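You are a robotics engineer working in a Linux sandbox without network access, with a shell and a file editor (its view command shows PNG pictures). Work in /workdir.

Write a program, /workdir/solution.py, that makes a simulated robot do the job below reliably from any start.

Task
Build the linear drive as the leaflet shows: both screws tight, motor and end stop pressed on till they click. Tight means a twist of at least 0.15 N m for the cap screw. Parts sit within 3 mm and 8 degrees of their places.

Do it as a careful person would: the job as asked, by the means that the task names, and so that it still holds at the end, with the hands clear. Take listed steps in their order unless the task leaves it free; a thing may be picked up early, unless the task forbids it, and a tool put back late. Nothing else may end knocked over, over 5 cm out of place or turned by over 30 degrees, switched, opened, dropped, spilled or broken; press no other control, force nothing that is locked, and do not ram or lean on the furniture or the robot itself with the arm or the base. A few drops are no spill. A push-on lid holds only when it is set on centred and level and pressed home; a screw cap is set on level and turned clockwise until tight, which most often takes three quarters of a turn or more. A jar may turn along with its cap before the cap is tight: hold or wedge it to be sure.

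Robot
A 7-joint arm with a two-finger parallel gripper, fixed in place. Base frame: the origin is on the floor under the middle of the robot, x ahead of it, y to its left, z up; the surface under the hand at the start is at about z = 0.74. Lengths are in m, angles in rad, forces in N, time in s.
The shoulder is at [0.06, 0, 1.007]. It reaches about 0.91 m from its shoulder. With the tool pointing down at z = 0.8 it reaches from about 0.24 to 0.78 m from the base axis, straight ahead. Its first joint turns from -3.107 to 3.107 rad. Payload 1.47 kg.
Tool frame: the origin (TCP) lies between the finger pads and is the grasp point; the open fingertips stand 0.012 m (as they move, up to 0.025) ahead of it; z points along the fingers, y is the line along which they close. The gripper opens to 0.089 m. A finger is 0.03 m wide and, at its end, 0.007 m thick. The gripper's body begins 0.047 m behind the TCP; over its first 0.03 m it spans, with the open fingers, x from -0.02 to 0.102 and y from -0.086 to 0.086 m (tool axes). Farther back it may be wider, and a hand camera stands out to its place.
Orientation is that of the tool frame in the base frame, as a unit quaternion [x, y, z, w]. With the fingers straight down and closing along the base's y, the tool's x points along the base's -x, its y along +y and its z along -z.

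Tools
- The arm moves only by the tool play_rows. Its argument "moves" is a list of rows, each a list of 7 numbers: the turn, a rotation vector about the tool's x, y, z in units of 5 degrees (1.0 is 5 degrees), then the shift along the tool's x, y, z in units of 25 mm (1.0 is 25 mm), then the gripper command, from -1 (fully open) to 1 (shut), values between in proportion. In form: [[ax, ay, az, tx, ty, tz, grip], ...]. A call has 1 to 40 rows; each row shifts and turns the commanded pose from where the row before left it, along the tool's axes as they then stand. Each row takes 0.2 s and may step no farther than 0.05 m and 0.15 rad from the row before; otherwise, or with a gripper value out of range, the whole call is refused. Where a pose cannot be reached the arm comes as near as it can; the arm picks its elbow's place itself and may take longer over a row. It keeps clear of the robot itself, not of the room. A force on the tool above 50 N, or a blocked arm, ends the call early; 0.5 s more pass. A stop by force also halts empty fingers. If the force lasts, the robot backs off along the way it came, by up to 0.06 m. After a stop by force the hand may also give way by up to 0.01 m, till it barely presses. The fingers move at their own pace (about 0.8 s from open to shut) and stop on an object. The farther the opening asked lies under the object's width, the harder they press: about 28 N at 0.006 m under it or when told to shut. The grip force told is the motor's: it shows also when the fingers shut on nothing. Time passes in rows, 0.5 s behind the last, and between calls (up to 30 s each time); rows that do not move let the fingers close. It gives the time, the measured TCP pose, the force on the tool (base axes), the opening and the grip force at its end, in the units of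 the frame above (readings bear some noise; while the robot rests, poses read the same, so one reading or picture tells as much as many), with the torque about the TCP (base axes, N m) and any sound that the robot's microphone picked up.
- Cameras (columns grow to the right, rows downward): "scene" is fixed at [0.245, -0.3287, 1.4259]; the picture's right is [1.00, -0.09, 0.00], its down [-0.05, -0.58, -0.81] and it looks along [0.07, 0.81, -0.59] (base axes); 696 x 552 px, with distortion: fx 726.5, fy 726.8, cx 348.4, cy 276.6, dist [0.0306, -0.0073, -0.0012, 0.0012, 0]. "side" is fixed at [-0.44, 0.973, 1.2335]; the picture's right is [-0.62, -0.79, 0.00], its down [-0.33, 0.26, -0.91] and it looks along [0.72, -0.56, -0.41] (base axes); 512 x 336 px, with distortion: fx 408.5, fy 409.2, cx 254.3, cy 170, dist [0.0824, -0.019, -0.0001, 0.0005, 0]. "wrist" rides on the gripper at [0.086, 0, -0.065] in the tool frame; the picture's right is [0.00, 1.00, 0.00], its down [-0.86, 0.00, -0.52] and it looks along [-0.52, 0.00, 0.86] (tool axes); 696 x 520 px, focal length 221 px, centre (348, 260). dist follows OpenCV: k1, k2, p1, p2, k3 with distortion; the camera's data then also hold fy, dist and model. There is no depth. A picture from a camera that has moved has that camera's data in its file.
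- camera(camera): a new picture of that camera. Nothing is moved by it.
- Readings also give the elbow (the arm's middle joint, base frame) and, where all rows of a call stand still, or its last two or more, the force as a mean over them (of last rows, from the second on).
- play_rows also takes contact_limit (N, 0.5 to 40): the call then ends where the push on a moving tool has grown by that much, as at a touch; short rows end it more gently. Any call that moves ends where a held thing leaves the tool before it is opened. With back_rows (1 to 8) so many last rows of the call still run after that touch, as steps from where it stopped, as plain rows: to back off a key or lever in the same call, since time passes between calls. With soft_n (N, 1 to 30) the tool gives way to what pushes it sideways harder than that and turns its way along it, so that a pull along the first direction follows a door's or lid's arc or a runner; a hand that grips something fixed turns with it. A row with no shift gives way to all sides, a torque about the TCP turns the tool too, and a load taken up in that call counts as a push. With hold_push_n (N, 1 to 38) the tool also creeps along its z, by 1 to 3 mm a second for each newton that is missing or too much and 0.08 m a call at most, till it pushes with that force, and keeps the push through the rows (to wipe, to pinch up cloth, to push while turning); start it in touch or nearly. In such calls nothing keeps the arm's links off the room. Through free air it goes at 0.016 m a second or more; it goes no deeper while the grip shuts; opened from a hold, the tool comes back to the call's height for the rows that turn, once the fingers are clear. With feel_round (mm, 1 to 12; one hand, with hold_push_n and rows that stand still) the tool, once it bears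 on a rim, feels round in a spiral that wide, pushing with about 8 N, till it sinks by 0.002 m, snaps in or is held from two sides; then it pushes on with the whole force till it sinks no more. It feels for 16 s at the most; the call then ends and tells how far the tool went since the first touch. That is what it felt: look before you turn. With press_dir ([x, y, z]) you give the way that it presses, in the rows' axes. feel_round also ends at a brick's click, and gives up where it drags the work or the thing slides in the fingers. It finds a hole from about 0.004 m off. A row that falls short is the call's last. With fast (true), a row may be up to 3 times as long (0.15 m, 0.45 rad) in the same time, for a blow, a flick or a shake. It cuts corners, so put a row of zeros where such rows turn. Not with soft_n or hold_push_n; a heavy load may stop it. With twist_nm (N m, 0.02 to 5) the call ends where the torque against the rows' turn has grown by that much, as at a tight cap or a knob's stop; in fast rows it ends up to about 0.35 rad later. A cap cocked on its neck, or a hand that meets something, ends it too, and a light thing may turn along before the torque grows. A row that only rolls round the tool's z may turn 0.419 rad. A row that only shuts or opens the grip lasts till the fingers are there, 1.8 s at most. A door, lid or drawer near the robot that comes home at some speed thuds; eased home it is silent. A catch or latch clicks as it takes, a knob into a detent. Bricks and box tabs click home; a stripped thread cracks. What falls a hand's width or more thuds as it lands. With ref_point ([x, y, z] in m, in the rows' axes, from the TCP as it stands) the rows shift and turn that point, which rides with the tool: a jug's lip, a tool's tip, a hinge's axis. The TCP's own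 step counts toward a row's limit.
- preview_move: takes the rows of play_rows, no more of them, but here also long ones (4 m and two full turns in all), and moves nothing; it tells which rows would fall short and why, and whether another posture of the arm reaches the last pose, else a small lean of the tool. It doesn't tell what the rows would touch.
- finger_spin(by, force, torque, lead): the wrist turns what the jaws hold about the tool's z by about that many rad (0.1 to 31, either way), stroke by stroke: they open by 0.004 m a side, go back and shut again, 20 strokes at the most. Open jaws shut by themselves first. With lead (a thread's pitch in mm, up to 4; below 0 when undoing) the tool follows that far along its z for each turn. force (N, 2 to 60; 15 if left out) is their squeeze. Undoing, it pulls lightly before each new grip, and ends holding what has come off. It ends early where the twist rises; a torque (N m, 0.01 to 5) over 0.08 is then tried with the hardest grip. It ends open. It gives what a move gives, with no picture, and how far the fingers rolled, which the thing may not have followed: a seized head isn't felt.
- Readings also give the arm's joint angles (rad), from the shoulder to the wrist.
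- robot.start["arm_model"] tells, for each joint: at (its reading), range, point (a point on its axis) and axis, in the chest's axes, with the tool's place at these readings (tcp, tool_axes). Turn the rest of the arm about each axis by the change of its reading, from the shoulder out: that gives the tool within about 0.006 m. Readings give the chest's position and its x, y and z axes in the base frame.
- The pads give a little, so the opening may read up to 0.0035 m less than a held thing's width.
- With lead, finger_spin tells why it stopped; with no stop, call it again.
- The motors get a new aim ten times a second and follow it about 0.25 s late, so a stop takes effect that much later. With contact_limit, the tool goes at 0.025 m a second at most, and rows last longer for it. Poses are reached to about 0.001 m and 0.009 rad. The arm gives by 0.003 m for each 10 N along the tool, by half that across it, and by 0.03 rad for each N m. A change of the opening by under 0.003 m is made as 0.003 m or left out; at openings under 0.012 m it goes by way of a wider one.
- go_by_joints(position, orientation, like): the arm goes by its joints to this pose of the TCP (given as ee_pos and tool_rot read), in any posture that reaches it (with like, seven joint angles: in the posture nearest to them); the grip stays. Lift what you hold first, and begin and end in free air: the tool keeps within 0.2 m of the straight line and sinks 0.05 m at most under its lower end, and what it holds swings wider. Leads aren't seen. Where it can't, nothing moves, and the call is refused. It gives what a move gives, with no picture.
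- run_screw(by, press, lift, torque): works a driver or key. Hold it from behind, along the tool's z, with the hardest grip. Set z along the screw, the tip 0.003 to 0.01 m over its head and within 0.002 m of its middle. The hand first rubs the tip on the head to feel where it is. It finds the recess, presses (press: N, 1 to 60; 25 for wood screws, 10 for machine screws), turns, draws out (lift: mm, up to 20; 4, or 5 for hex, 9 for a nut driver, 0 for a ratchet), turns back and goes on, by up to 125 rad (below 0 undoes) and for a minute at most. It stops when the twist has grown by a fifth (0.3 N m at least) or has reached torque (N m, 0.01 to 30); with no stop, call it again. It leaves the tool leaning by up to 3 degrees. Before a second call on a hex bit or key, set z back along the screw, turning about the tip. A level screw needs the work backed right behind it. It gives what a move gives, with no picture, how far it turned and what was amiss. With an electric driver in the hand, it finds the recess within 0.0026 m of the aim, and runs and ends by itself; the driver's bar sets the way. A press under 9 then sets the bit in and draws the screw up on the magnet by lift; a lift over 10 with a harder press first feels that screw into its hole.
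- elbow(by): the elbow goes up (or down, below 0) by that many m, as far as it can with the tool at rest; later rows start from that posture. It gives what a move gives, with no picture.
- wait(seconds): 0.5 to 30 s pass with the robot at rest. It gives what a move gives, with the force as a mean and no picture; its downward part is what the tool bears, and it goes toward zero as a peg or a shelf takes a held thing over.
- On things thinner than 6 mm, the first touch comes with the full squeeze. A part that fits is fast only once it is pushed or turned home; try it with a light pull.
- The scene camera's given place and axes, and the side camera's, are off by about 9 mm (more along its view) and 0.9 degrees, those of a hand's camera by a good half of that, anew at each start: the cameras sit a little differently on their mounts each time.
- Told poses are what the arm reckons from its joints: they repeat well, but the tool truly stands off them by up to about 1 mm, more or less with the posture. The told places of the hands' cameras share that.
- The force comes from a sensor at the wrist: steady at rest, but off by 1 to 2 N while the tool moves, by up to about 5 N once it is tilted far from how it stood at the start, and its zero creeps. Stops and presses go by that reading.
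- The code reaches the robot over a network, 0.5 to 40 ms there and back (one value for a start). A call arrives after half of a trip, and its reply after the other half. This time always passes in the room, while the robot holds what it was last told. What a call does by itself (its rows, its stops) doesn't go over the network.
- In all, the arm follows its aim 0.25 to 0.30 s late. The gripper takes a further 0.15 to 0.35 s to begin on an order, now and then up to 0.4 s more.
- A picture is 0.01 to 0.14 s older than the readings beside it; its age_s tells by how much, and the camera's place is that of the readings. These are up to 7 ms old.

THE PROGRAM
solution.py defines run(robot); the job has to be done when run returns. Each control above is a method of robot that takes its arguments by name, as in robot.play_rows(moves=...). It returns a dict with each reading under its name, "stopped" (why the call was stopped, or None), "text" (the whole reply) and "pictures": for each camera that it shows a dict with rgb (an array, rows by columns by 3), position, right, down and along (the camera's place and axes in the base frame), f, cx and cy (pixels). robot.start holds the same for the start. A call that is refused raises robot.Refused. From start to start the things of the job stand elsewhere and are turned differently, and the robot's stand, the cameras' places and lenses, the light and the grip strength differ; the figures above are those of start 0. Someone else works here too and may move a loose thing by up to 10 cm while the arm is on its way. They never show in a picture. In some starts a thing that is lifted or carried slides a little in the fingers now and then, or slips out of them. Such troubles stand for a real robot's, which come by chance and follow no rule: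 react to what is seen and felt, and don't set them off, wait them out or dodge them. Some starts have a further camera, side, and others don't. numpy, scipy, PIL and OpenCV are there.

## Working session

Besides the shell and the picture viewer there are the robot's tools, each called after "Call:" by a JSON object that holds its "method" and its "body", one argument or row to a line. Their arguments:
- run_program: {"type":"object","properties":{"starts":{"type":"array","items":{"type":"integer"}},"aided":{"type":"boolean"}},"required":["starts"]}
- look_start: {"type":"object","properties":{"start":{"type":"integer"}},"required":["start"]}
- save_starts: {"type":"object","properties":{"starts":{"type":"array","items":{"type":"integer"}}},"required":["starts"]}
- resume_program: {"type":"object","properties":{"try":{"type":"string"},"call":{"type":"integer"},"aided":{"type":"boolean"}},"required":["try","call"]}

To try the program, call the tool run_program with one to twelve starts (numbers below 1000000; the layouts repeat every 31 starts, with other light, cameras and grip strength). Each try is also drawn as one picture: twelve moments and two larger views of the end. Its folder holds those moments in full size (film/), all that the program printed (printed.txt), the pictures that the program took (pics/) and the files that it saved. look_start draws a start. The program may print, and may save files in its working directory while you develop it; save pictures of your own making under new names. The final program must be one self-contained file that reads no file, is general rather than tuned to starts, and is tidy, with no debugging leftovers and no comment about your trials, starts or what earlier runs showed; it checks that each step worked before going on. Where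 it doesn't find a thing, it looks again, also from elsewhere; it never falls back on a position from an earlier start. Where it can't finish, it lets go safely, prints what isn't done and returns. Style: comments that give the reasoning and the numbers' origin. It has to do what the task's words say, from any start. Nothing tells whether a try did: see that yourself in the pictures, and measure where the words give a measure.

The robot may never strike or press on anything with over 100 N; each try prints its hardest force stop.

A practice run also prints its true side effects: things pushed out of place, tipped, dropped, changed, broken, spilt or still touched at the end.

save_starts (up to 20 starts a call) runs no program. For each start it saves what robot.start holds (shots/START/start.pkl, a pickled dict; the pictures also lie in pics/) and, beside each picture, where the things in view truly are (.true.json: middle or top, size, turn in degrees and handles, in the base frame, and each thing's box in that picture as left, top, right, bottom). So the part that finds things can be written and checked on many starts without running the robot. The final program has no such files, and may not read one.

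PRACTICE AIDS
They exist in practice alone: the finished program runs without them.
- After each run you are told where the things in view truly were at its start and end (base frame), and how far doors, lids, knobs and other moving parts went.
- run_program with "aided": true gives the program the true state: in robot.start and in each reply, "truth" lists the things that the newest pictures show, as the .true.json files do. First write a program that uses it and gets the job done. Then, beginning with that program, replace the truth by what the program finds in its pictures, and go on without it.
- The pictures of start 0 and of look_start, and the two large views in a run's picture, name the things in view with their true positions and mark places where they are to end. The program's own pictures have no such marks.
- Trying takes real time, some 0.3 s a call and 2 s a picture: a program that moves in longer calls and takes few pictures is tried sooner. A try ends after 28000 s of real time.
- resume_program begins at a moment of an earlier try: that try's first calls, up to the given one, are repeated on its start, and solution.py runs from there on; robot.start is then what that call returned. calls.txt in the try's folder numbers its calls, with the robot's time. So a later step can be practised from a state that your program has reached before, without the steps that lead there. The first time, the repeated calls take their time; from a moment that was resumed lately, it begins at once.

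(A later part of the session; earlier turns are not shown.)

```bash
cd /workdir && cat src/d_vision.py
```

```text
# ---------------------------------------------------------------- pictures

# Colours as logarithms against the green bench, which takes out the light's colour and the exposure:
# red over green, blue over green, brightness.
COLOURS = {"bench": (0, 0, 0), "shade": (0.02, 0.01, -0.3), "light": (0.17, 0.11, 0.2), "grey": (0.17, 0.13, -0.3),
           "dark": (0.17, 0.13, -0.85), "dark in green light": (0.02, 0.03, -0.85), "blue": (-0.45, 0.63, -0.55),
           "pale blue": (-0.15, 0.45, -0.45), "green": (-0.5, -0.22, -0.3), "red": (0.96, 0.07, -0.67),
           "orange": (0.7, -0.22, -0.2), "yellow": (0.36, -0.85, 0.12), "brass": (0.42, -0.48, -0.3),
           "dull brass": (0.17, -0.22, -0.55)}
HIDDEN, EXPLAINED = len(COLOURS), len(COLOURS) + 1              # labels of pixels that tell nothing
# How well each colour suits a paint, from 0 to 1: metal glints and mirrors the bench, and paint is darker in shade.
LOOKS = {"steel": {"light": 1, "grey": 1, "dark": 1, "dark in green light": 1, "shade": 0.25},
         "light": {"light": 1, "grey": 1}, "dark": {"dark": 1, "dark in green light": 1, "grey": 0.4, "shade": 0.25},
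         "brass": {"brass": 1, "yellow": 1, "dull brass": 1, "light": 0.5, "grey": 0.4},
         "yellow": {"yellow": 1, "brass": 0.9, "dull brass": 0.6}, "orange": {"orange": 1, "red": 0.8},
         "red": {"red": 1, "orange": 0.6}, "blue": {"blue": 1, "pale blue": 1}, "green": {"green": 1},
         "print": dict.fromkeys(list(COLOURS)[2:], 1)}


def looks(paint):
    return np.array([LOOKS[paint].get(colour, 0) for colour in COLOURS] + [0, 0])


def camera_pose(picture):
    return pose(picture["position"], turn_of(np.c_[picture["right"], picture["down"], picture["along"]]))


class Shot:
    """A picture with the pose of its camera (x right, y down, z along), which is carrier times mount."""

    def __init__(self, picture, carrier, mount, hand=()):
        self.carrier, self.mount, self.hand = carrier, mount, list(hand)
        self.focal, self.centre = picture["f"], np.array([picture["cx"], picture["cy"]])
        self.image = cv2.GaussianBlur(picture["rgb"].astype(np.float32), (0, 0), 0.6)
        self.bounds = np.array(self.image.shape[1::-1]) - 1

    @property
    def camera(self):
        return self.carrier @ self.mount

    def project(self, points, camera=None):
        local = apply(inv(self.camera if camera is None else camera), points)
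        return local[..., :2] / np.maximum(local[..., 2:], 5 * MM) * self.focal + self.centre

    def mask(self, things, margin, paint=None):
        """The pixels that these things cover, or their parts of one paint, and so many pixels round them."""
        covered = np.zeros(self.image.shape[:2], np.uint8)
        solids = [(apply(thing.pose, hull), its) for thing in things
                  for hull, its in zip(thing.shape.hulls, thing.shape.paints)]
        for points, its in sorted(solids, key=lambda solid: round(solid[0][:, 2].max(), 3)):    # high ones hide low
            points = points[apply(inv(self.camera), points)[:, 2] > 8 * MM]
            if len(points):
                corners = cv2.convexHull(np.int32(self.project(points).round()))
                cv2.fillConvexPoly(covered, corners, int(paint in (None, its)))
        return cv2.dilate(covered, np.ones((2 * margin + 1,) * 2)) > 0

    def labels(self):
        """For each pixel the number of the nearest of the COLOURS; HIDDEN on the hand and the picture's border."""
        red, green, blue = np.log(self.image + 8).transpose(2, 0, 1)
        colour = np.stack([red - green, blue - green, green], -1)
        greenness = -colour[..., 0] - colour[..., 1]
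        bench = colour[(greenness > 0.2) & (greenness < 0.6)]
        colour = (colour - np.median(bench if len(bench) else colour.reshape(-1, 3), 0)) * [1, 1, 0.25]
        known = np.array(list(COLOURS.values())) * [1, 1, 0.25]
        labels = np.argmax(colour @ known.T - (known ** 2).sum(1) / 2, -1).astype(np.uint8)
        labels[self.mask(self.hand, 4)] = labels[[0, -1]] = labels[:, [0, -1]] = HIDDEN
        return labels

    def unexplained(self, shape, things):
        """The labels, but EXPLAINED where a colour of this shape may just as well come from a known thing."""
        labels, own = self.labels.copy(), np.max([looks(paint) for paint in shape.paints], 0)
        for paint in {paint for thing in things for paint in thing.shape.paints}:
            shared = (own > 0.3) & (looks(paint) > 0.3)
            if shared.any():
                labels[self.mask(things, 8 if paint == "print" else 1, paint) & shared[self.labels]] = EXPLAINED
        return labels

    def look_up(self, points, image=None):
        """The labels where these points lie in the picture, or the values of another image there."""
        x, y = np.moveaxis(np.int32(np.clip(self.project(points) + 0.5, 0, self.bounds)), -1, 0)
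        return (self.labels if image is None else image)[y, x]

    def sees(self, points, things):
        """Which of the points lie in the picture with nothing before them."""
        pixels = self.project(points)
        seen = ((pixels > 6) & (pixels < self.bounds - 6)).all(1)
        steps = 0.003 * 1.12 ** np.arange(50)                    # shares of the way to the camera, fine at first
        sight = points[seen, None] + steps[:, None] * (self.camera[:3, 3] - points[seen, None])
        sight = sight.reshape(-1, 3)
        hidden = (distance(things, sight, MM) < -0.02 * MM) | (distance(self.hand, sight, 2 * MM) < MM)
        seen[seen] = ~hidden.reshape(-1, len(steps)).any(1)
        return seen

    def slopes(self, pixels, normals, offsets):
        """How sharply the colour changes across each edge point, at these offsets along its normal."""
        spots = pixels[:, None] + offsets[:, None] * normals[:, None]
        change = 0
        for along in (-0.8, 0.0, 0.8):
            for across in (-0.6, 0.6):
                where = np.float32(spots + (across * normals + along * normals[:, ::-1] * [1, -1])[:, None])
                change = change + np.sign(across) * cv2.remap(self.image, where, None, cv2.INTER_CUBIC)
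        return norm(change, axis=2) / 3


class Edges:
    """The edge points of a thing that one shot shows, and where in the picture they are found."""

    def __init__(self, shot, thing, others):
        self.shot = shot
        points, along = thing.shape.edges(apply(inv(thing.pose), shot.camera[:3, 3]))
        seen = shot.sees(apply(thing.pose, points), [thing, *others])
        self.points, self.along = points[seen], along[seen]
        self.normals = self.lay(thing.pose)[1]

    def lay(self, where):
        pixels = self.shot.project(apply(where, self.points))
        along = self.shot.project(apply(where, self.points + 0.1 * MM * self.along)) - pixels
        return pixels, unit(along)[:, ::-1] * [1, -1]

    def measure(self, where, reach):
        """Look for the sharpest change within reach pixels across each point; near ones are preferred."""
        pixels, self.normals = self.lay(where)
        offsets = np.arange(-reach, reach + 0.01, 0.25)
        slopes = self.shot.slopes(pixels, self.normals, offsets)
        tops = (slopes[:, 1:-1] >= slopes[:, :-2]) & (slopes[:, 1:-1] >= slopes[:, 2:])
        best = np.argmax(tops * slopes[:, 1:-1] * np.exp(-(offsets[1:-1] / reach) ** 2), 1)
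        rows = np.arange(len(best))
        before, top, after = (slopes[rows, best + k] for k in range(3))
        self.offsets = offsets[best + 1] + 0.125 * (before - after) / np.minimum(before - 2 * top + after, -1e-3)
        self.weights = tops[rows, best] * np.clip((top - 5) / 15, 0, 1)      # grain alone gives slopes up to 5
        self.found = pixels + np.clip(self.offsets, -reach, reach)[:, None] * self.normals

    def misses(self, where, mount=None):
        camera = None if mount is None else self.shot.carrier @ mount
        return ((self.shot.project(apply(where, self.points), camera) - self.found) * self.normals).sum(1) * self.weights

    def scores(self, places):
        """For a stack of poses, how much edge of the right direction lies under the points."""
        pixels = np.float32(self.shot.project(apply(places, self.points)))
        normals = np.float32(self.normals)
        ahead, behind = (cv2.remap(self.shot.image, pixels + k * normals, None, cv2.INTER_LINEAR) for k in (1, -1))
        return np.tanh(norm(ahead - behind, axis=2) / 40).sum(1)


class Likeness(Edges):
    """The edges of a held thing just where the hand's camera showed them, so that errors of the shape cancel."""

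    def __init__(self, shot, thing, others):
        super().__init__(shot, thing, others)
        if len(self.points):
            self.measure(thing.pose, 2.5)
            back, clear = inv(thing.pose) @ shot.camera, self.weights > 0.1
            depth = apply(inv(back), self.points)[:, 2:]
            self.points = apply(back, np.c_[(self.found - shot.centre) / shot.focal * depth, depth])[clear]
            self.along, self.normals = self.along[clear], self.normals[clear]

    def follow(self, hold, shot):
        """The thing's pose in the hand now, if it has clearly slid or swung from hold by up to 1 cm; else hold.

        One picture hardly shows a move along the line of sight, so only what weight can do is allowed for.
        """
        if len(self.points) < 10:
            return hold
        self.shot, across = shot, shot.carrier[:3, 1]
        up = unit(UP - across * across[2])
        pivot = pose(apply(shot.carrier, (0, 0, 0.015)), turn_of(np.c_[up, np.cross(across, up), across]))
        lever = max(norm(apply(hold, self.points), axis=1).max(), 0.04)
        by = grid(np.arange(-40, 21) * MM / 4, [0], [0], [0], [0], np.arange(-20, 21) * MM / 2 / lever)
        poses = pivot @ pose(by[:, :3], by[:, 3:]) @ inv(pivot) @ shot.carrier @ hold
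        far = abs(by[:, 0]) + abs(by[:, 5]) * lever
        scores = self.scores(poses) / len(self.points) - 6 * far - 4 * abs(by[:, 5]) * lever
        return inv(shot.carrier) @ poses[scores.argmax()] if scores.max() > scores[far < 0.6 * MM].max() + 0.05 else hold


def grid(*spans):
    return np.stack(np.meshgrid(*spans, indexing="ij"), -1).reshape(-1, len(spans))


def fit(thing, shots, others=(), slide=0.0, turn=0.0, free=(1, 1, 0, 0, 0, 1), pivot=None):
    """Move a thing till its edges lie on the pictures' edges. Tells the share of them that do, and their number.

    free names the shifts and turns to adjust, in the frame pivot (else the base's axes at the thing's middle).
    First the thing is tried on a grid: up to slide along that frame's x and y, and up to turn about its z.
    """
    pivot = pose(thing.middle) if pivot is None else pivot
    free = np.array(free, bool)

    def moved(by):
        return pivot @ pose(by[..., :3], by[..., 3:]) @ inv(pivot) @ start

    def edges():
        return [e for e in (Edges(shot, thing, others) for shot in shots) if len(e.points) > 5]

    start = thing.pose
    seen = edges()
    if seen and slide:
        pixel = min(norm(e.shot.camera[:3, 3] - thing.middle) / e.shot.focal for e in seen)
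        shifts = np.linspace(-slide, slide, 2 * int(np.ceil(slide / pixel / 1.2)) + 1)
        tries = []
        for angle in np.linspace(-turn, turn, 2 * int(np.ceil(turn * thing.shape.size / pixel / 3)) + 1):
            places = moved(grid(shifts, shifts, [0], [0], [0], [angle]))
            score = sum(e.scores(places) for e in seen)
            tries.append((score.max(), places[score.argmax()]))
        thing.pose = start = max(tries, key=lambda pair: pair[0])[1]
        seen = edges()
    if not seen:
        return 0.0, 0

    def misses(values):
        by[free] = values * np.repeat([MM, 2 * MM / thing.shape.size], 3)[free]
        where = moved(by)
        return np.concatenate([e.misses(where) for e in seen] + [values / 10])

    by, values = np.zeros(6), np.zeros(free.sum())
    for reach in (2.5, 2, 1.5, 1.5):
        for e in seen:
            e.measure(thing.pose, reach)
        values = least_squares(misses, values, loss="cauchy", f_scale=reach / 4, max_nfev=8).x
        misses(values)
        thing.pose = moved(by)
    on_edge = np.concatenate([e.weights * (abs(e.offsets) < 0.8) for e in seen])
    return on_edge.mean(), len(on_edge)


def calibrate(housing, shots, others, slide):
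    """Find the camera's true mount: the one with which all shots show the housing in the same place."""
    seen = []
    for shot in shots:
        alone = Thing("housing", housing.pose)
        share, count = fit(alone, [shot], others, slide, slide * 3, free=(1, 1, 1, 0, 0, 1))
        if share > 0.45 and count > 120:
            seen.append(Edges(shot, alone, others))
            seen[-1].measure(alone.pose, 1.5)
    if len(seen) < 4:
        raise Trouble("too few pictures show the housing")
    start, mount = housing.pose, shots[0].mount

    def moved(x):
        return start @ pose([*x[:2] * MM, 0], UP * x[2] * MM), mount @ pose(x[3:6] * MM, x[6:] * MM)

    def misses(x):
        where, mounted = moved(x)
        return np.concatenate([e.misses(where, mounted) for e in seen] + [x / 10])

    values = np.zeros(9)
    for scale in (3, 0.5, 0.4, 0.4):
        values = least_squares(misses, values, loss="cauchy", f_scale=scale).x
        housing.pose, found = moved(values)
        for shot in shots:
            shot.mount = found
        for e in seen:
            e.measure(housing.pose, 1.5)
    return found


def seam(shot, centre):
    """How far the seam of the closed half nuts is turned from the x axis of their frame; 0 if it doesn't show."""
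    angles = np.arange(-40, 40.1, 0.5) * DEG
    side = np.sign(apply(inv(centre), shot.camera[:3, 3])[0])
    wall = apply(centre, (14.9 * side * heading(angles)[:, None] + np.outer(np.arange(3, 22), UP)) * MM)
    red = cv2.remap(shot.image[..., 0], np.float32(shot.project(wall)), None, cv2.INTER_LINEAR)
    line = abs(2 * red[5:-5] - red[:-10] - red[10:]).mean(1)    # a hairline, dark or bright, on a smooth wall
    return angles[5 + np.argmax(line)] if line.max() > 3 * np.median(line) else 0.0


# ---------------------------------------------------------------- finding things

SURE = 1.15                         # a score that chance matches don't reach
REVERSIBLE = ("black bearing", "orange bearing", "ring")


@functools.cache
def swatches(shape, sight):
    """Spots on a shape and beside it as seen from a direction, and what each label there says for or against it."""
    gap = np.clip(shape.width / 8, 1.5 * MM, 8 * MM)
    ray = np.linspace(-1, 1, 41)[:, None] * shape.size * unit(np.array(sight))

    def some(points, offsets, clear):
        points = points[np.random.default_rng(0).permutation(len(points))[:200]]
        room = shape.distance((points[:, None] + offsets).reshape(-1, 3)).reshape(len(points), -1).min(1)
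        return points[room > clear][:40]

    on, beside = some(shape.skin(gap, -0.5 * MM), ray[22:], -MM), some(shape.skin(gap, 1.5 * gap), ray, gap)
    paints = np.array([looks(paint) for paint in shape.paint(on)])
    votes = np.vstack([(paints - 0.5) / len(on), np.tile(0.5 - (paints > 0.5).any(0), (len(beside), 1)) / len(beside)])
    votes[:, HIDDEN:] = 0
    votes[len(on):, EXPLAINED] = 0.4 / len(beside)
    return np.vstack([on, beside]), votes


def period_of(thing):
    return thing.shape.period if abs(thing.pose[2, 2]) > 0.999 else 2 * np.pi


def stances(name, tilts=(0,)):
    """The ways a thing is turned when it is tipped by one of these angles."""
    found = []
    for tilt in tilts:
        thing = Thing(name, pose(turn=(tilt * DEG, 0, 0)))
        step = min(20 * DEG, 1.5 * thing.shape.width / thing.shape.size)
        found += [upright((0, 0, 0), yaw) @ thing.pose for yaw in np.arange(0, period_of(thing) + 1e-6, step)]
    return found


def tumbles(name):
    """All the ways a thing may be turned after a fall: its z points everywhere, and it is spun about that."""
    shape = SHAPES[name]
    step = 22.5 * DEG if shape.size < 0.1 else np.clip(shape.width / shape.size, 9 * DEG, 15 * DEG)
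    spins = upright((0, 0, 0), np.arange(0, shape.period, 30 * DEG) if shape.period > 1 else [0])
    return [tool_pose((0, 0, 0), yaw, np.pi - tilt) @ spin for tilt in np.arange(0, np.pi + 0.01, step)
            for yaw in np.linspace(0, 2 * np.pi, int(2 * np.pi * np.sin(tilt) / step) + 1, endpoint=False)
            for spin in spins]


def overlaps(thing, others):
    points = apply(thing.pose, thing.shape.skin(thing.shape.width / 5, -0.5 * MM))
    return (distance(others, points, MM) < -MM).mean() > 0.15 or any(
        other.name == thing.name and norm(other.middle - thing.middle) < 0.01 for other in others)


def settle(thing, shots, others, slide=4 * MM, spin=False):
    """Fit a roughly placed thing to the three nearest shots that show it. With spin, every yaw is tried."""
    shape, period = thing.shape, period_of(thing)
    shots = [s for s in shots if (s.look_up(apply(thing.pose, shape.hulls[0])) != HIDDEN).mean() > 0.4]
    shots = sorted(shots, key=lambda shot: norm(shot.camera[:3, 3] - thing.middle))[:3]
    tries = []
    for yaw in np.arange(0, period, np.pi if shape.size > 0.1 else np.pi / 6) if spin and period else (0,):
        trial = Thing(thing.name, upright(thing.middle, yaw) @ pose(-thing.middle) @ thing.pose)
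        share, count = fit(trial, shots, others, slide, min(period / 2, 15 * DEG), free=(1, 1, 0, 0, 0, period > 0))
        tries.append((share * count / (count + 10), trial.pose))
    share, thing.pose = max(tries, key=lambda pair: pair[0])
    return share


def bench_top(shots, centre):
    """The corners of the bench top: the hull of the widest patch of its plane that most shots show in its colour."""
    span = np.arange(-0.8, 0.8, 0.008)
    places = grid(span, span, [0]) + [*centre[:2], TABLE]
    labels = np.array([shot.look_up(places) for shot in shots])
    green = np.uint8((labels == 0).sum(0) > 0.6 * (labels != HIDDEN).sum(0)).reshape(len(span), -1)
    patches = cv2.connectedComponents(cv2.morphologyEx(green, cv2.MORPH_OPEN, np.ones((3, 3))))[1].ravel()
    return ConvexHull(places[patches == np.argmax(np.bincount(patches)[1:]) + 1, :2])


def inside(top, places):
    """How far places lie within the bench top's edge."""
    return -(places[..., :2] @ top.equations[:, :2].T + top.equations[:, 2]).max(-1)


class Search:
    """Looks for a thing within radius of a centre, in some shots, among the known things and on the bench top."""

    def __init__(self, name, shots, others, centre, radius, top=None):
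        self.name, self.shape, self.shots, self.others = name, SHAPES[name], shots, others
        self.centre, self.radius, self.top = np.array(centre), radius, top
        self.labels = [shot.unexplained(self.shape, others) for shot in shots]
        self.relief = np.full((900, 900), TABLE)                # what a thing may rest on, in cells of 2.5 mm
        for other in others:
            if other.shape.high[2] < 0.09:
                points = apply(other.pose, other.shape.skin(2 * MM, -0.3 * MM))
                np.maximum.at(self.relief, self.cells(points), points[:, 2] + 0.3 * MM)

    def cells(self, points):
        return tuple(np.moveaxis(np.int32(np.clip((points - self.centre)[..., :2] / (2.5 * MM) + 450, 0, 899)), -1, 0))

    def rested(self, turn, places):
        """The thing turned like this with its middle over each place, let down till it touches."""
        turn = turn @ pose(-self.shape.middle)
        points = apply(turn, self.shape.skin(self.shape.width / 4, -MM))
        height = (self.relief[self.cells(places[:, None] + points)] - points[:, 2]).max(1) + MM
        height = np.maximum(height, TABLE - apply(turn, np.vstack(self.shape.hulls))[:, 2].min())
        return shifted(turn, np.c_[places[:, :2], height])

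    def colours(self, poses, weights=None):
        """How well the colours fit at a stack of like poses, up to 1: its paint on it, none of its paints round it."""
        total, weight = 0, 0.1
        for i, (shot, labels) in enumerate(zip(self.shots, self.labels)):
            away = shot.camera[:3, 3] - apply(poses, self.shape.middle[None])[:, 0]
            sight = (unit(away.mean(0)) if self.radius < 0.1 else UP) @ poses[0, :3, :3]
            points, votes = swatches(self.shape, tuple(np.round(sight * 2.5) + 0.0))
            labels = shot.look_up(apply(poses, points), labels)
            share = (labels != HIDDEN).mean(1) ** 4 * 0.3 / norm(away, axis=1) * (1 if weights is None else weights[i])
            total, weight = total + votes[np.arange(len(points)), labels].sum(1) * share, weight + share
        return total / weight

    def places(self):
        """Places worth trying, and for each how much every shot's word counts: little if something stands before it.

        They are where the shots show much of the thing's paint that nothing else accounts for, but not only that.
        """
        shape, step = self.shape, np.clip(self.shape.width / 7, 2.5 * MM, 0.012)
        span = np.arange(-self.radius, self.radius, step)
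        places = grid(span, span, [0])
        places = places[norm(places, axis=1) < self.radius] + self.centre
        places = places[inside(self.top, places) > 0] if self.top else places
        places[:, 2] = self.relief[self.cells(places)] + min(shape.width / 2, shape.middle[2])
        if len(places) > 400:
            own, votes, voters = np.max([looks(paint) for paint in shape.paints], 0) > 0.5, 0, 0.1
            for shot, labels in zip(self.shots, self.labels):
                size = int(0.8 * shape.width * shot.focal / (shot.camera[2, 3] - TABLE)) + 1
                near, wide = (shot.look_up(places, cv2.blur(np.float32(own[labels]), (k, k))) for k in (size, 4 * size))
                seen = shot.look_up(places) != HIDDEN
                votes, voters = votes + seen * near * (1.2 - wide), voters + seen
            best = np.argsort(-votes / (voters + 0.5))[:1500]
            places = places[best[votes[best] > 0.3 * np.median(votes[best[:30]])]]
        return places, np.array([0.15 + 0.85 * shot.sees(places, self.others) for shot in self.shots])

    def guesses(self, turns, count, apart):
        """The likeliest poses by colour alone, the best first; their axes lie that far apart somewhere."""
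        places, weights = self.places()
        found, chosen = [], []
        for turn in turns if len(places) else ():
            poses = self.rested(turn, places)
            scores = self.colours(poses, weights)
            found += [(scores[i], poses[i]) for i in np.argsort(-scores)[:3000 // len(turns) + 1]]
        ends = np.array([[0, 0, self.shape.low[2]], [0, 0, self.shape.high[2]]])
        for score, where in sorted(found, key=lambda pair: -pair[0])[:2000]:
            if len(chosen) == count or score < max(0.1, 0.55 * chosen[0][0] if chosen else 0):
                break
            gaps = [norm(apply(where, ends) - apply(other.pose, ends[::way]), axis=1).max()
                    for _, other in chosen for way in (1, -1)]
            if min(gaps, default=1) > apart and not overlaps(Thing(self.name, where), self.others):
                chosen.append((score, Thing(self.name, where)))
        return chosen

    def roughly(self, turns=None):
        """Matches with the thing upright or in one of these stances, the best first; colours and edges score 1 each."""
        found, size = [], self.shape.size
        for colour, thing in self.guesses(turns or stances(self.name), 6, np.clip(size, 0.02, 0.05)):
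            plate = 0.1 < size < 0.3 and thing.upright          # colours don't tell its two ends apart
            share = settle(thing, self.shots, self.others, max(4 * MM, size / 12), plate)
            if not overlaps(thing, self.others):
                found.append((colour + share, thing))
        return sorted(found, key=lambda pair: -pair[0])

    def polish(self, thing):
        """Shake a guess, keep the shakes that fit colours and edges best, and so on; then lay it on the edges."""
        shape, dice, start = self.shape, np.random.default_rng(0), thing.pose @ pose(self.shape.middle)
        shift = np.clip(shape.width / 12, 1.5 * MM, 4 * MM) + (shape.high - shape.low - shape.width).clip(0) / 12
        mean, spread = np.zeros(6), np.diag(np.r_[shift, np.full(3, 7 * DEG)] ** 2)
        for _ in range(14 if shape.size > 0.1 else 6):
            edges = [e for e in (Edges(shot, thing, self.others) for shot in self.shots) if len(e.points) > 5]
            shakes = np.vstack([mean, dice.multivariate_normal(mean, spread, 300)])
            poses = start @ pose(shakes[:, :3], shakes[:, 3:]) @ pose(-shape.middle)
            scores = self.colours(poses) + sum(e.scores(poses) / len(e.points) for e in edges) / len(self.shots)
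            sunk = np.maximum(TABLE - MM - apply(poses, np.vstack(shape.hulls))[..., 2].min(1), 0)
            best = shakes[np.argsort(30 * sunk - scores)[:20]]
            mean, spread = best.mean(0), 0.25 * spread + 0.75 * (best - mean).T @ (best - mean) / 20
            thing.pose = start @ pose(mean[:3], mean[3:]) @ pose(-shape.middle)
        return fit(thing, self.shots, self.others, free=(1,) * 6)

    def judge(self, thing, share, count):
        """A fit's rank and its score. Of two like fits, the one that accounts for more edges ranks higher."""
        score = share + self.colours(thing.pose[None])[0]
        possible = thing.bottom > TABLE - 4 * MM and not overlaps(thing, self.others)
        return (score + 0.3 * np.log1p(share * count)) * possible, score * possible, thing

    def closely(self, hint):
        """The best match in near shots and its score, however the thing is turned; hint is a pose that it may have."""
        shape, found = self.shape, []
        for where in [hint] + [t.pose for _, t in self.guesses(tumbles(self.name), 8, shape.width / 4)]:
            for thing in Thing(self.name, where), Thing(self.name, where @ shape.flip):
                found.append(self.judge(thing, *self.polish(thing)))
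        rank, score, thing = max(found, key=lambda match: match[0])
        if self.name in REVERSIBLE and thing.pose[2, 2] < 0 or self.name == "spindle" and self.wrong_end(thing):
            thing.pose = thing.pose @ shape.flip
        if abs(thing.pose[2, 2]) > 0.96:                        # nearly level is level, unless it lies on something
            level = pose(thing.middle, np.cross(thing.pose[:3, 2], UP) * np.sign(thing.pose[2, 2]))
            level = Thing(self.name, level @ pose(-thing.middle) @ thing.pose)
            level = self.judge(level, *fit(level, self.shots, self.others, free=(1, 1, 1, 0, 0, shape.period > 0)))
            even = np.ptp(self.relief[self.cells(apply(thing.pose, shape.hulls[0]))]) < MM
            if level[0] > rank - (0.3 if even or abs(thing.pose[2, 2]) > 0.997 else 0.04):
                _, score, thing = level
        ground = self.rested(pose(turn=turn_of(thing.pose)), thing.middle[None])[0]
        if abs(ground[2, 3] - thing.pose[2, 3]) < 2.5 * MM:
            thing.pose = ground
        return score, thing

    def wrong_end(self, spindle):
        """The spindle's ends have much the same outline, but only the upper one shows the thread's stripes."""
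        axis = apply(spindle.pose, np.outer(np.r_[15:58, 122:165] * MM, UP))
        stripes = sum(abs(np.diff(shot.look_up(axis, shot.image)[:, 1].reshape(2, -1))).clip(0, 30).sum(1)
                      for shot in self.shots if (shot.look_up(axis) != HIDDEN).all())
        return np.any(stripes) and stripes[0] > 1.3 * stripes[1]
```

```bash
cd /workdir && cat src/e_bench.py
```

```text
# ---------------------------------------------------------------- ways to hold a part

YAWS = np.arange(0, 360, 15)
PAD = 15.5                          # half the width of a finger pad, mm
SLACK = 10 * MM                     # how much wider than a part the fingers stand while they come and go
# Tool poses in a part's frame that hold it across that width, and how much each is disliked.
Grips = collections.namedtuple("Grips", "width tools dislike")
# One of them with the fingers' opening, the number of the place to go to, and the joint angles at both ends.
Way = collections.namedtuple("Way", "cost width opening tool place take put")


def grips(width, height, leans, yaws=YAWS, x=0.0, ahead=None, bite=4.0, dislike=0.0):
    """Grips on an upright part (mm, degrees), for all these yaws and leans; the first lean is the best liked.

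    The pads' lowest corner stands height over the part's foot, and ahead mm from the upright line through x; unless
    told, so far that this line enters the pads bite mm higher up.
    """
    yaw, lean = grid(yaws, leans).T * DEG
    side = np.where(lean > 0, -1, 1)
    ahead = np.minimum(PAD, bite / np.tan(abs(lean) + 1e-6)) if ahead is None else ahead
    turned = tool_pose((0, 0, 0), yaw, lean)
    corner = turned[:, :3, 0] * PAD * side[:, None] + turned[:, :3, 2] * fingertip(width * MM) / MM
    tools = shifted(turned, ([x, 0, height] + (side * ahead)[:, None] * heading(yaw) - corner) * MM)
    return Grips(width * MM, tools, dislike + 0.6 * abs(lean - lean[0]))


class Pinch:
    """Where a part can be held, however it lies: across that width, on a line at x from height low to high (mm).

    The pads stay between the heights of window, which keeps them off wider parts of it.
    """

    def __init__(self, width, low, high, window=(-np.inf, np.inf), yaws=YAWS, x=0.0):
        self.width, self.window, self.yaws = width * MM, np.array(window) * MM, yaws
        self.line = np.linspace((x, 0, low), (x, 0, high), int(high - low) + 1) * MM

    def grips(self, thing, goal):
        """For each turn of the hand that suits the thing now and at its goal: the grip with the longest contact,
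        and for tight spots those at either edge of the pads."""
        now = thing.pose
        tip, half = fingertip(self.width), (self.width + SLACK) / 2 + 7 * MM
        corners = grid([-PAD * MM, PAD * MM], [-half, half], [tip - 0.03, tip])
        spots = grid(np.arange(-24, 25) * MM, [0], tip + np.arange(-24, 9) * MM)     # of the line's middle
        tools, dislikes = [], []
        for turned in tool_pose((0, 0, 0), *grid(self.yaws, np.arange(-180, 180, 7.5)).T * DEG):
            tilts = np.pi - tilt_of(np.array([now, goal]) @ turned)
            if tilts.max() > 62 * DEG or abs((now @ turned)[2, 1]) > 0.45:
                continue
            tries = shifted(turned, self.line.mean(0) - spots @ turned[:3, :3].T)
            line, pads = apply(inv(tries), self.line), apply(tries, corners)
            contact = ((abs(line[..., 0]) < (PAD - 2) * MM) & (abs(line[..., 2] - tip + 0.017) < 0.016)).sum(1)
            free = (pads[..., 2].min(1) > self.window[0]) & (pads[..., 2].max(1) < self.window[1])
            for where in (now, goal):
                free &= apply(where, pads)[..., 2].min(1) > TABLE + MM
            worth = np.where(free & (contact >= 4), contact - 100 * norm(spots - [0, 0, tip - 0.012], axis=1), -np.inf)
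            for pull in (0, -2, 2):
                best = np.argmax(worth + pull * spots[:, 0] / MM)
                if np.isfinite(worth[best]) and self.unhindered(thing, tries[best], goal):
                    tools.append(tries[best])
                    dislikes.append(0.3 * (tilts ** 2).sum() + abs((now @ turned)[2, 1]) + 4 / contact[best] + abs(pull))
        return Grips(self.width, np.reshape(tools, (-1, 4, 4)), np.array(dislikes))

    def unhindered(self, thing, tool, goal):
        """Whether the hand gets past the part itself as it comes down on it, closes, and leaves it at its goal."""
        points = thing.shape.skin(thing.shape.width / 12)
        passing = [points - up * height for up in (thing.pose[2, :3], goal[2, :3]) for height in (0.01, 0.025, 0.045)]
        return all(distance([Thing("hand", tool, hand_shape(round(opening / MM)))], spots, MM).min() > 0
                   for opening, spots in ((self.width + 3 * MM, points), (self.width + SLACK, np.vstack(passing))))


# ---------------------------------------------------------------- getting about, looking and gripping

@functools.cache
def hand_points(opening):
    """Points on the hand, and the berth each needs: none at the fingertips, 5 mm from the knuckles on."""
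    points = np.vstack([hand_shape(opening).skin(0.01), hand_shape(opening).rims[0]])
    return points, np.interp(points[:, 2] - fingertip(opening * MM), [-0.05, -0.012], [5 * MM, 0])


class Bench:
    """What stands where, and how the hand gets about among it."""

    def __init__(self, robot):
        self.robot, self.arm = robot, Arm(robot)
        self.told_mount = self.mount = inv(self.arm.pose) @ camera_pose(robot.start["pictures"]["wrist"])
        self.things = [Thing("robot", pose([*self.arm.pivots[0][:2], TABLE]))]
        self.things[0].fixed = True
        self.floor = 0.95                           # till the bench has been seen: over the spindle's top
        self.top = None                             # the bench top's outline
        self.held = self.hold = self.likeness = None        # the thing in the hand, its pose there, and its look
        self.opening = OPEN                         # how far the fingers open to let go of it
        self.strayed = []                           # things that are not where they were believed to be

    def others(self, *these):
        return [thing for thing in self.things if thing not in these]

    @staticmethod
    def expect(stopped):
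        if stopped:
            raise Trouble("the hand met something")

    # -- room for the hand

    def outline(self, opening=None):
        """Points on the hand and the berth each needs: empty at that opening, or as it is now, with what it holds."""
        points, berth = hand_points(round(min(opening or self.arm.width, OPEN) / MM))
        if self.held and not opening:
            load = apply(self.hold, self.held.shape.skin(self.held.shape.size / 12))
            points, berth = np.vstack([points, load]), np.r_[berth, np.zeros(len(load))]
        return points, berth

    def clearance(self, tools, joints, opening=None, skip=()):
        """For a stack of tool poses, the room at the fingertips and the room round all else; below 0 it collides."""
        points, berth = self.outline(opening)
        things, points = self.others(*skip), apply(tools, points)
        room = distance(things, points.reshape(-1, 3), 0.025).reshape(len(tools), -1) - berth
        height = points[..., 2] - self.floor - berth
        room = np.minimum(room, np.where((berth > 0) | (opening is None), height, np.where(height > 0, 1, -1)))
        # The wrist and forearm, as balls of 6 cm radius from the flange to the elbow.
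        pivots = self.arm.chain(joints)[1]
        balls = np.concatenate([apply(tools, [[0, 0, -0.2], [0, 0, -0.24]]),
                                np.linspace(pivots[:, 5], pivots[:, 3], 6, axis=1)], 1)
        links = np.minimum(distance([t for t in things if t.name != "robot"], balls.reshape(-1, 3), 0.1),
                           balls[..., 2].ravel() - TABLE + 0.01).reshape(len(tools), -1).min(1) - 0.06
        return room[:, berth == 0].min(1), np.minimum(room[:, berth > 0].min(1), links)

    def rate(self, tools, opening, rise, skip=()):
        """What it costs to come down to each of these poses from rise above, and the joint angles there."""
        flat = tools.reshape(-1, 4, 4)
        _, first, back = np.unique(flat.round(4) + 0.0, axis=0, return_index=True, return_inverse=True)
        joints, cost = self.arm.solve(flat[first])
        heights = np.linspace(0, rise, int(rise / 0.03) + 2)
        for height in heights:
            alive = np.flatnonzero(np.isfinite(cost))
            for some in np.array_split(alive, len(alive) // 40 + 1) if len(alive) else ():
                raised = shifted(flat[first[some]], UP * height)
                angles, strain = self.arm.solve(raised, joints[some])
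                room = np.array(self.clearance(raised, angles, opening, skip))
                crowding = (np.clip(1 - room / 0.012, 0, 1) ** 2).sum(0)
                sight = apply(raised, np.linspace(self.mount[:3, 3], (0.025, 0, 0), 12)).reshape(-1, 3)
                blind = (distance(self.others(*skip), sight, 0.01) < 6 * MM).reshape(len(some), -1).any(1)
                cost[some] += np.where(room.min(0) > 0, (strain + crowding + blind) / len(heights), np.inf)
        back = back.reshape(tools.shape[:-2])
        return cost[back], joints[back]

    def lowest(self, tools):
        """How high the lowest point of the hand and its load is."""
        return apply(tools, self.outline()[0])[..., 2].min(-1)

    def routes(self, target):
        """Ways to a pose as chains of poses, the best first: up, across to a spot by the target, up, and over it.

        A load is kept low for as much of the way as can be, so that it comes to no harm if it slips.
        """
        arm, found = self.arm, []
        now, then = self.lowest(arm.pose), self.lowest(target)
        inward = -heading(arm.bearing(target[:3, 3]))
        asides = [np.zeros(3), 0.05 * inward, 0.12 * inward]
        if self.held:
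            asides += [*0.08 * heading(YAWS[::2] * DEG), *0.14 * heading(YAWS[::2] * DEG)]
        for level in self.floor + np.array([0.025, 0.045, 0.07, 0.095, 0.125, 0.16, 0.21, 0.26]):
            for drawn in (0, 0.08):
                up = shifted(arm.pose, UP * max(level - now, 0) - drawn * heading(arm.bearing(arm.pose[:3, 3])))
                over = shifted(target, UP * max(level - then, 0))
                for aside in asides:
                    via = shifted(target if aside.any() else over, aside + UP * (level - then) * aside.any())
                    chain = np.array([arm.pose, up, via, shifted(over, aside), over, target])
                    heights = chain[:, 2, 3] + np.repeat([now - arm.pose[2, 3], then - target[2, 3]], [2, 4])
                    risk = (heights[1:] + heights[:-1]) / 2 - TABLE + 0.03 if self.held else 1
                    found.append(((norm(np.diff(chain[:, :3, 3], axis=0), axis=1) * risk).sum() * (1 + 5 * drawn), chain))
        return [chain for _, chain in sorted(found, key=lambda pair: pair[0])]

    def hops(self, chain, joints):
        """Joint angles that take the hand across from the second pose of a chain to its third, and the room left."""
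        arm = self.arm
        ends, cost = arm.solve(chain[1:], np.array([arm.joints] + [joints] * 4))
        if not np.isfinite(cost[1:]).all() or norm(arm.chain(ends[:1])[0][0] - chain[1]) > 2 * MM:
            return None, -1
        # The joints give the hand's turn on the way; its place follows an arc round the shoulder.
        count = int(abs((ends[1] - ends[0]) * [2, 1, 1, 1, 1, 1, 0.7]).max() / 0.8) + 1
        seeds = np.linspace(ends[0], ends[1], count + 1)
        tools, places = arm.chain(seeds)[0], chain[1:3, :3, 3]
        bearing, reach, low = np.linspace(*np.c_[np.unwrap(arm.bearing(places)), norm(
            (places - arm.pivots[0])[:, :2], axis=1), self.lowest(chain[1:3])], count + 1).T
        tools[:, :2, 3] = (arm.pivots[0] + reach[:, None] * heading(bearing))[:, :2]
        stops, cost = arm.solve(shifted(tools, np.outer(low - self.lowest(tools), UP)), seeds)
        stops = np.where(np.isfinite(cost)[:, None] & (abs(stops - seeds).max(1, keepdims=True) < 0.7), stops, seeds)
        stops[[0, -1]] = ends[:2]
        swing = np.linspace(stops[:-1], stops[1:], 9, axis=1).reshape(-1, 7)
        room = np.min(self.clearance(arm.chain(swing)[0], swing))
        # The straight legs may be as tight as the places where the way begins and ends.
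        for start, end, angles in ((chain[0], chain[1], ends[0]), (chain[5], chain[4], ends[4]),
                                   (chain[4], chain[3], ends[3]), (chain[3], chain[2], ends[2])):
            if room > 4 * MM and norm(end - start) > MM:
                leg = shifted(start, np.linspace(0, (end - start)[:3, 3], 10))
                tight = np.min(self.clearance(leg, np.tile(angles, (10, 1))), 0)
                room = room if tight.min() > min(tight[0], 6 * MM) - 2 * MM else min(room, tight.min())
        return stops[1:], room

    def travel(self, target, joints):
        """Go to a pose and a posture like these joint angles, on the first route that leaves 12 mm of room."""
        arm, best = self.arm, (4 * MM, None, None)
        for chain in self.routes(target):
            stops, room = self.hops(chain, joints)
            best = max(best, (room, chain, stops), key=lambda route: route[0])
            if room > 0.012:
                break
        _, chain, stops = best
        if chain is None:
            raise Trouble("there is no free way for the hand")
        self.expect(arm.reach(chain[1]))
        for angles in stops:
            try:
                self.expect(arm.jump(angles))
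            except self.robot.Refused:              # rows may still follow the same path
                for stop in arm.chain(np.linspace(arm.joints, angles, 5)[1:])[0]:
                    self.expect(arm.line(stop))
        arm.play([np.zeros(6)])
        for stop in chain[3:]:
            self.expect(arm.reach(stop))
        if norm(arm.pose - target) > 0.05 or norm((arm.pose - target)[:3, 3]) > 6 * MM:
            raise Trouble("the arm has fallen short")

    # -- looking

    def shoot(self, picture=None):
        picture = picture or self.robot.camera(camera="wrist")["pictures"]["wrist"]
        # The camera's axes are told with one more digit than the tool's turn.
        tool = self.arm.pose = pose(self.arm.pose[:3, 3], turn_of(camera_pose(picture) @ inv(self.told_mount)))
        shot = Shot(picture, tool, self.mount, [Thing("hand", tool, hand_shape(round(self.arm.width / MM)))])
        for thing in self.others(*self.strayed):    # bare bench where a thing stood: someone has moved it
            if not thing.fixed and norm(thing.middle - shot.camera[:3, 3]) < 0.4:
                spots = apply(thing.pose, thing.shape.skin(thing.shape.width / 8, -MM))
                if (shot.look_up(spots) == 0).mean() > 0.6:
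                    self.strayed.append(thing)
        return shot

    def lose(self, thing, why):
        if thing not in self.strayed:
            self.strayed.append(thing)
        raise Trouble(why)

    def views(self, point, reach, count, leans=(5, 30, -15), seen=(), skip=()):
        """Shots of a point from reach away, from directions that differ; the point lies clear of the fingers."""
        yaw, lean = grid(YAWS, leans).T * DEG
        tools = tool_pose((0, 0, 0), yaw, lean)
        tools = shifted(tools, point - apply(tools, apply(self.mount, [[0, -0.2 * reach, reach]]))[:, 0])
        eyes = (tools @ self.mount)[:, :3, 3]
        sight = np.linspace(point, eyes, 24, axis=1)[:, 4:].reshape(-1, 3)
        cost, joints = self.rate(tools, self.arm.width + 0.02, 0.02)
        cost += 2 * (distance(self.others(*skip), sight, 0.01) < 5 * MM).reshape(len(tools), -1).any(1)
        shots = []
        while len(shots) < count and np.isfinite(cost).any():
            alike = sum(np.exp(-(norm(eyes - s.camera[:3, 3], axis=1) / (0.7 * reach)) ** 2) for s in [*seen, *shots])
            best = np.argmin(cost + 0.08 * abs(joints - self.arm.joints).max(1) + 1.5 * alike)
            cost[best] = np.inf
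            with contextlib.suppress(Trouble):
                self.travel(tools[best], joints[best])
                shots.append(self.shoot())
        return shots

    # -- gripping

    def pick(self, thing, way):
        """Take a thing that way and lift it clear. It is measured anew on the way down."""
        arm, others = self.arm, self.others(thing)
        arm.grip(way.opening)
        self.travel(shifted(thing.pose @ way.tool, UP * 0.05), way.take)
        seen = Thing(thing.name, thing.pose)
        share = settle(seen, [self.shoot()], others, 5 * MM)
        if self.strayed:
            raise Trouble(f"the {self.strayed[0].name} has been moved")
        if share > 0.45:
            # To a low camera, an error of height looks like one of distance: that stays as it was seen from above.
            ahead, change = heading(yaw_of(arm.pose)), seen.middle - thing.middle
            low = arm.pose[2, 0] < -0.4 and norm(change) < 4 * MM
            thing.pose = shifted(seen.pose, -ahead * (change @ ahead) * low)
        elif not thing.checked:
            self.lose(thing, f"the {thing.name} is not where it was")
        target, thing.checked = thing.pose @ way.tool, False
        self.expect(arm.home_in(shifted(target, UP * 0.045)))
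        arm.line(target, 5 * MM, contact_limit=4)
        if arm.pose[2, 3] - target[2, 3] > 2 * MM:
            arm.rise(0.05)
            self.lose(thing, f"the fingers met something on their way to the {thing.name}")
        arm.grip(0)
        if not -4.5 * MM < arm.width - way.width < 3 * MM:      # the pads give by up to 3.5 mm
            arm.grip(way.opening)
            arm.rise(0.05)
            self.lose(thing, f"the fingers did not close on the {thing.name}")
        # The fingers have drawn the thing to their middle; the picture tells what is left of that.
        self.things.remove(thing)
        shot, hold = self.shoot(), inv(arm.pose) @ thing.pose
        thing.pose = arm.pose @ shifted(hold, [0, -(hold @ way.tool)[1, 3], 0])
        across = pose(thing.middle, turn_of(arm.pose @ pose(turn=(0, 0, np.pi / 2))))
        fit(thing, [shot], others, free=(1, 0, 0, 0, 0, 0), pivot=across)
        self.held, self.hold, self.likeness = thing, inv(arm.pose) @ thing.pose, Likeness(shot, thing, others)
        self.opening, arm.laden = way.opening, arm.width
        points = apply(thing.pose, thing.shape.skin(thing.shape.width / 8))
        lift = next((h for h in np.arange(0.02, 0.2, 0.01) if distance(others, points + UP * h, 0.01).min() > 6 * MM), 0)
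        self.expect(arm.rise(lift, 0.01))

    def check_hold(self):
        """Take a shot, and follow the held thing if it has slid."""
        shot = self.shoot()
        self.hold = self.likeness.follow(self.hold, shot)
        return shot

    def let_go(self):
        thing, self.held, self.arm.laden = self.held, None, 0.0
        thing.pose = self.arm.pose @ self.hold
        self.things.append(thing)
        self.arm.grip(self.opening)
        return thing
```

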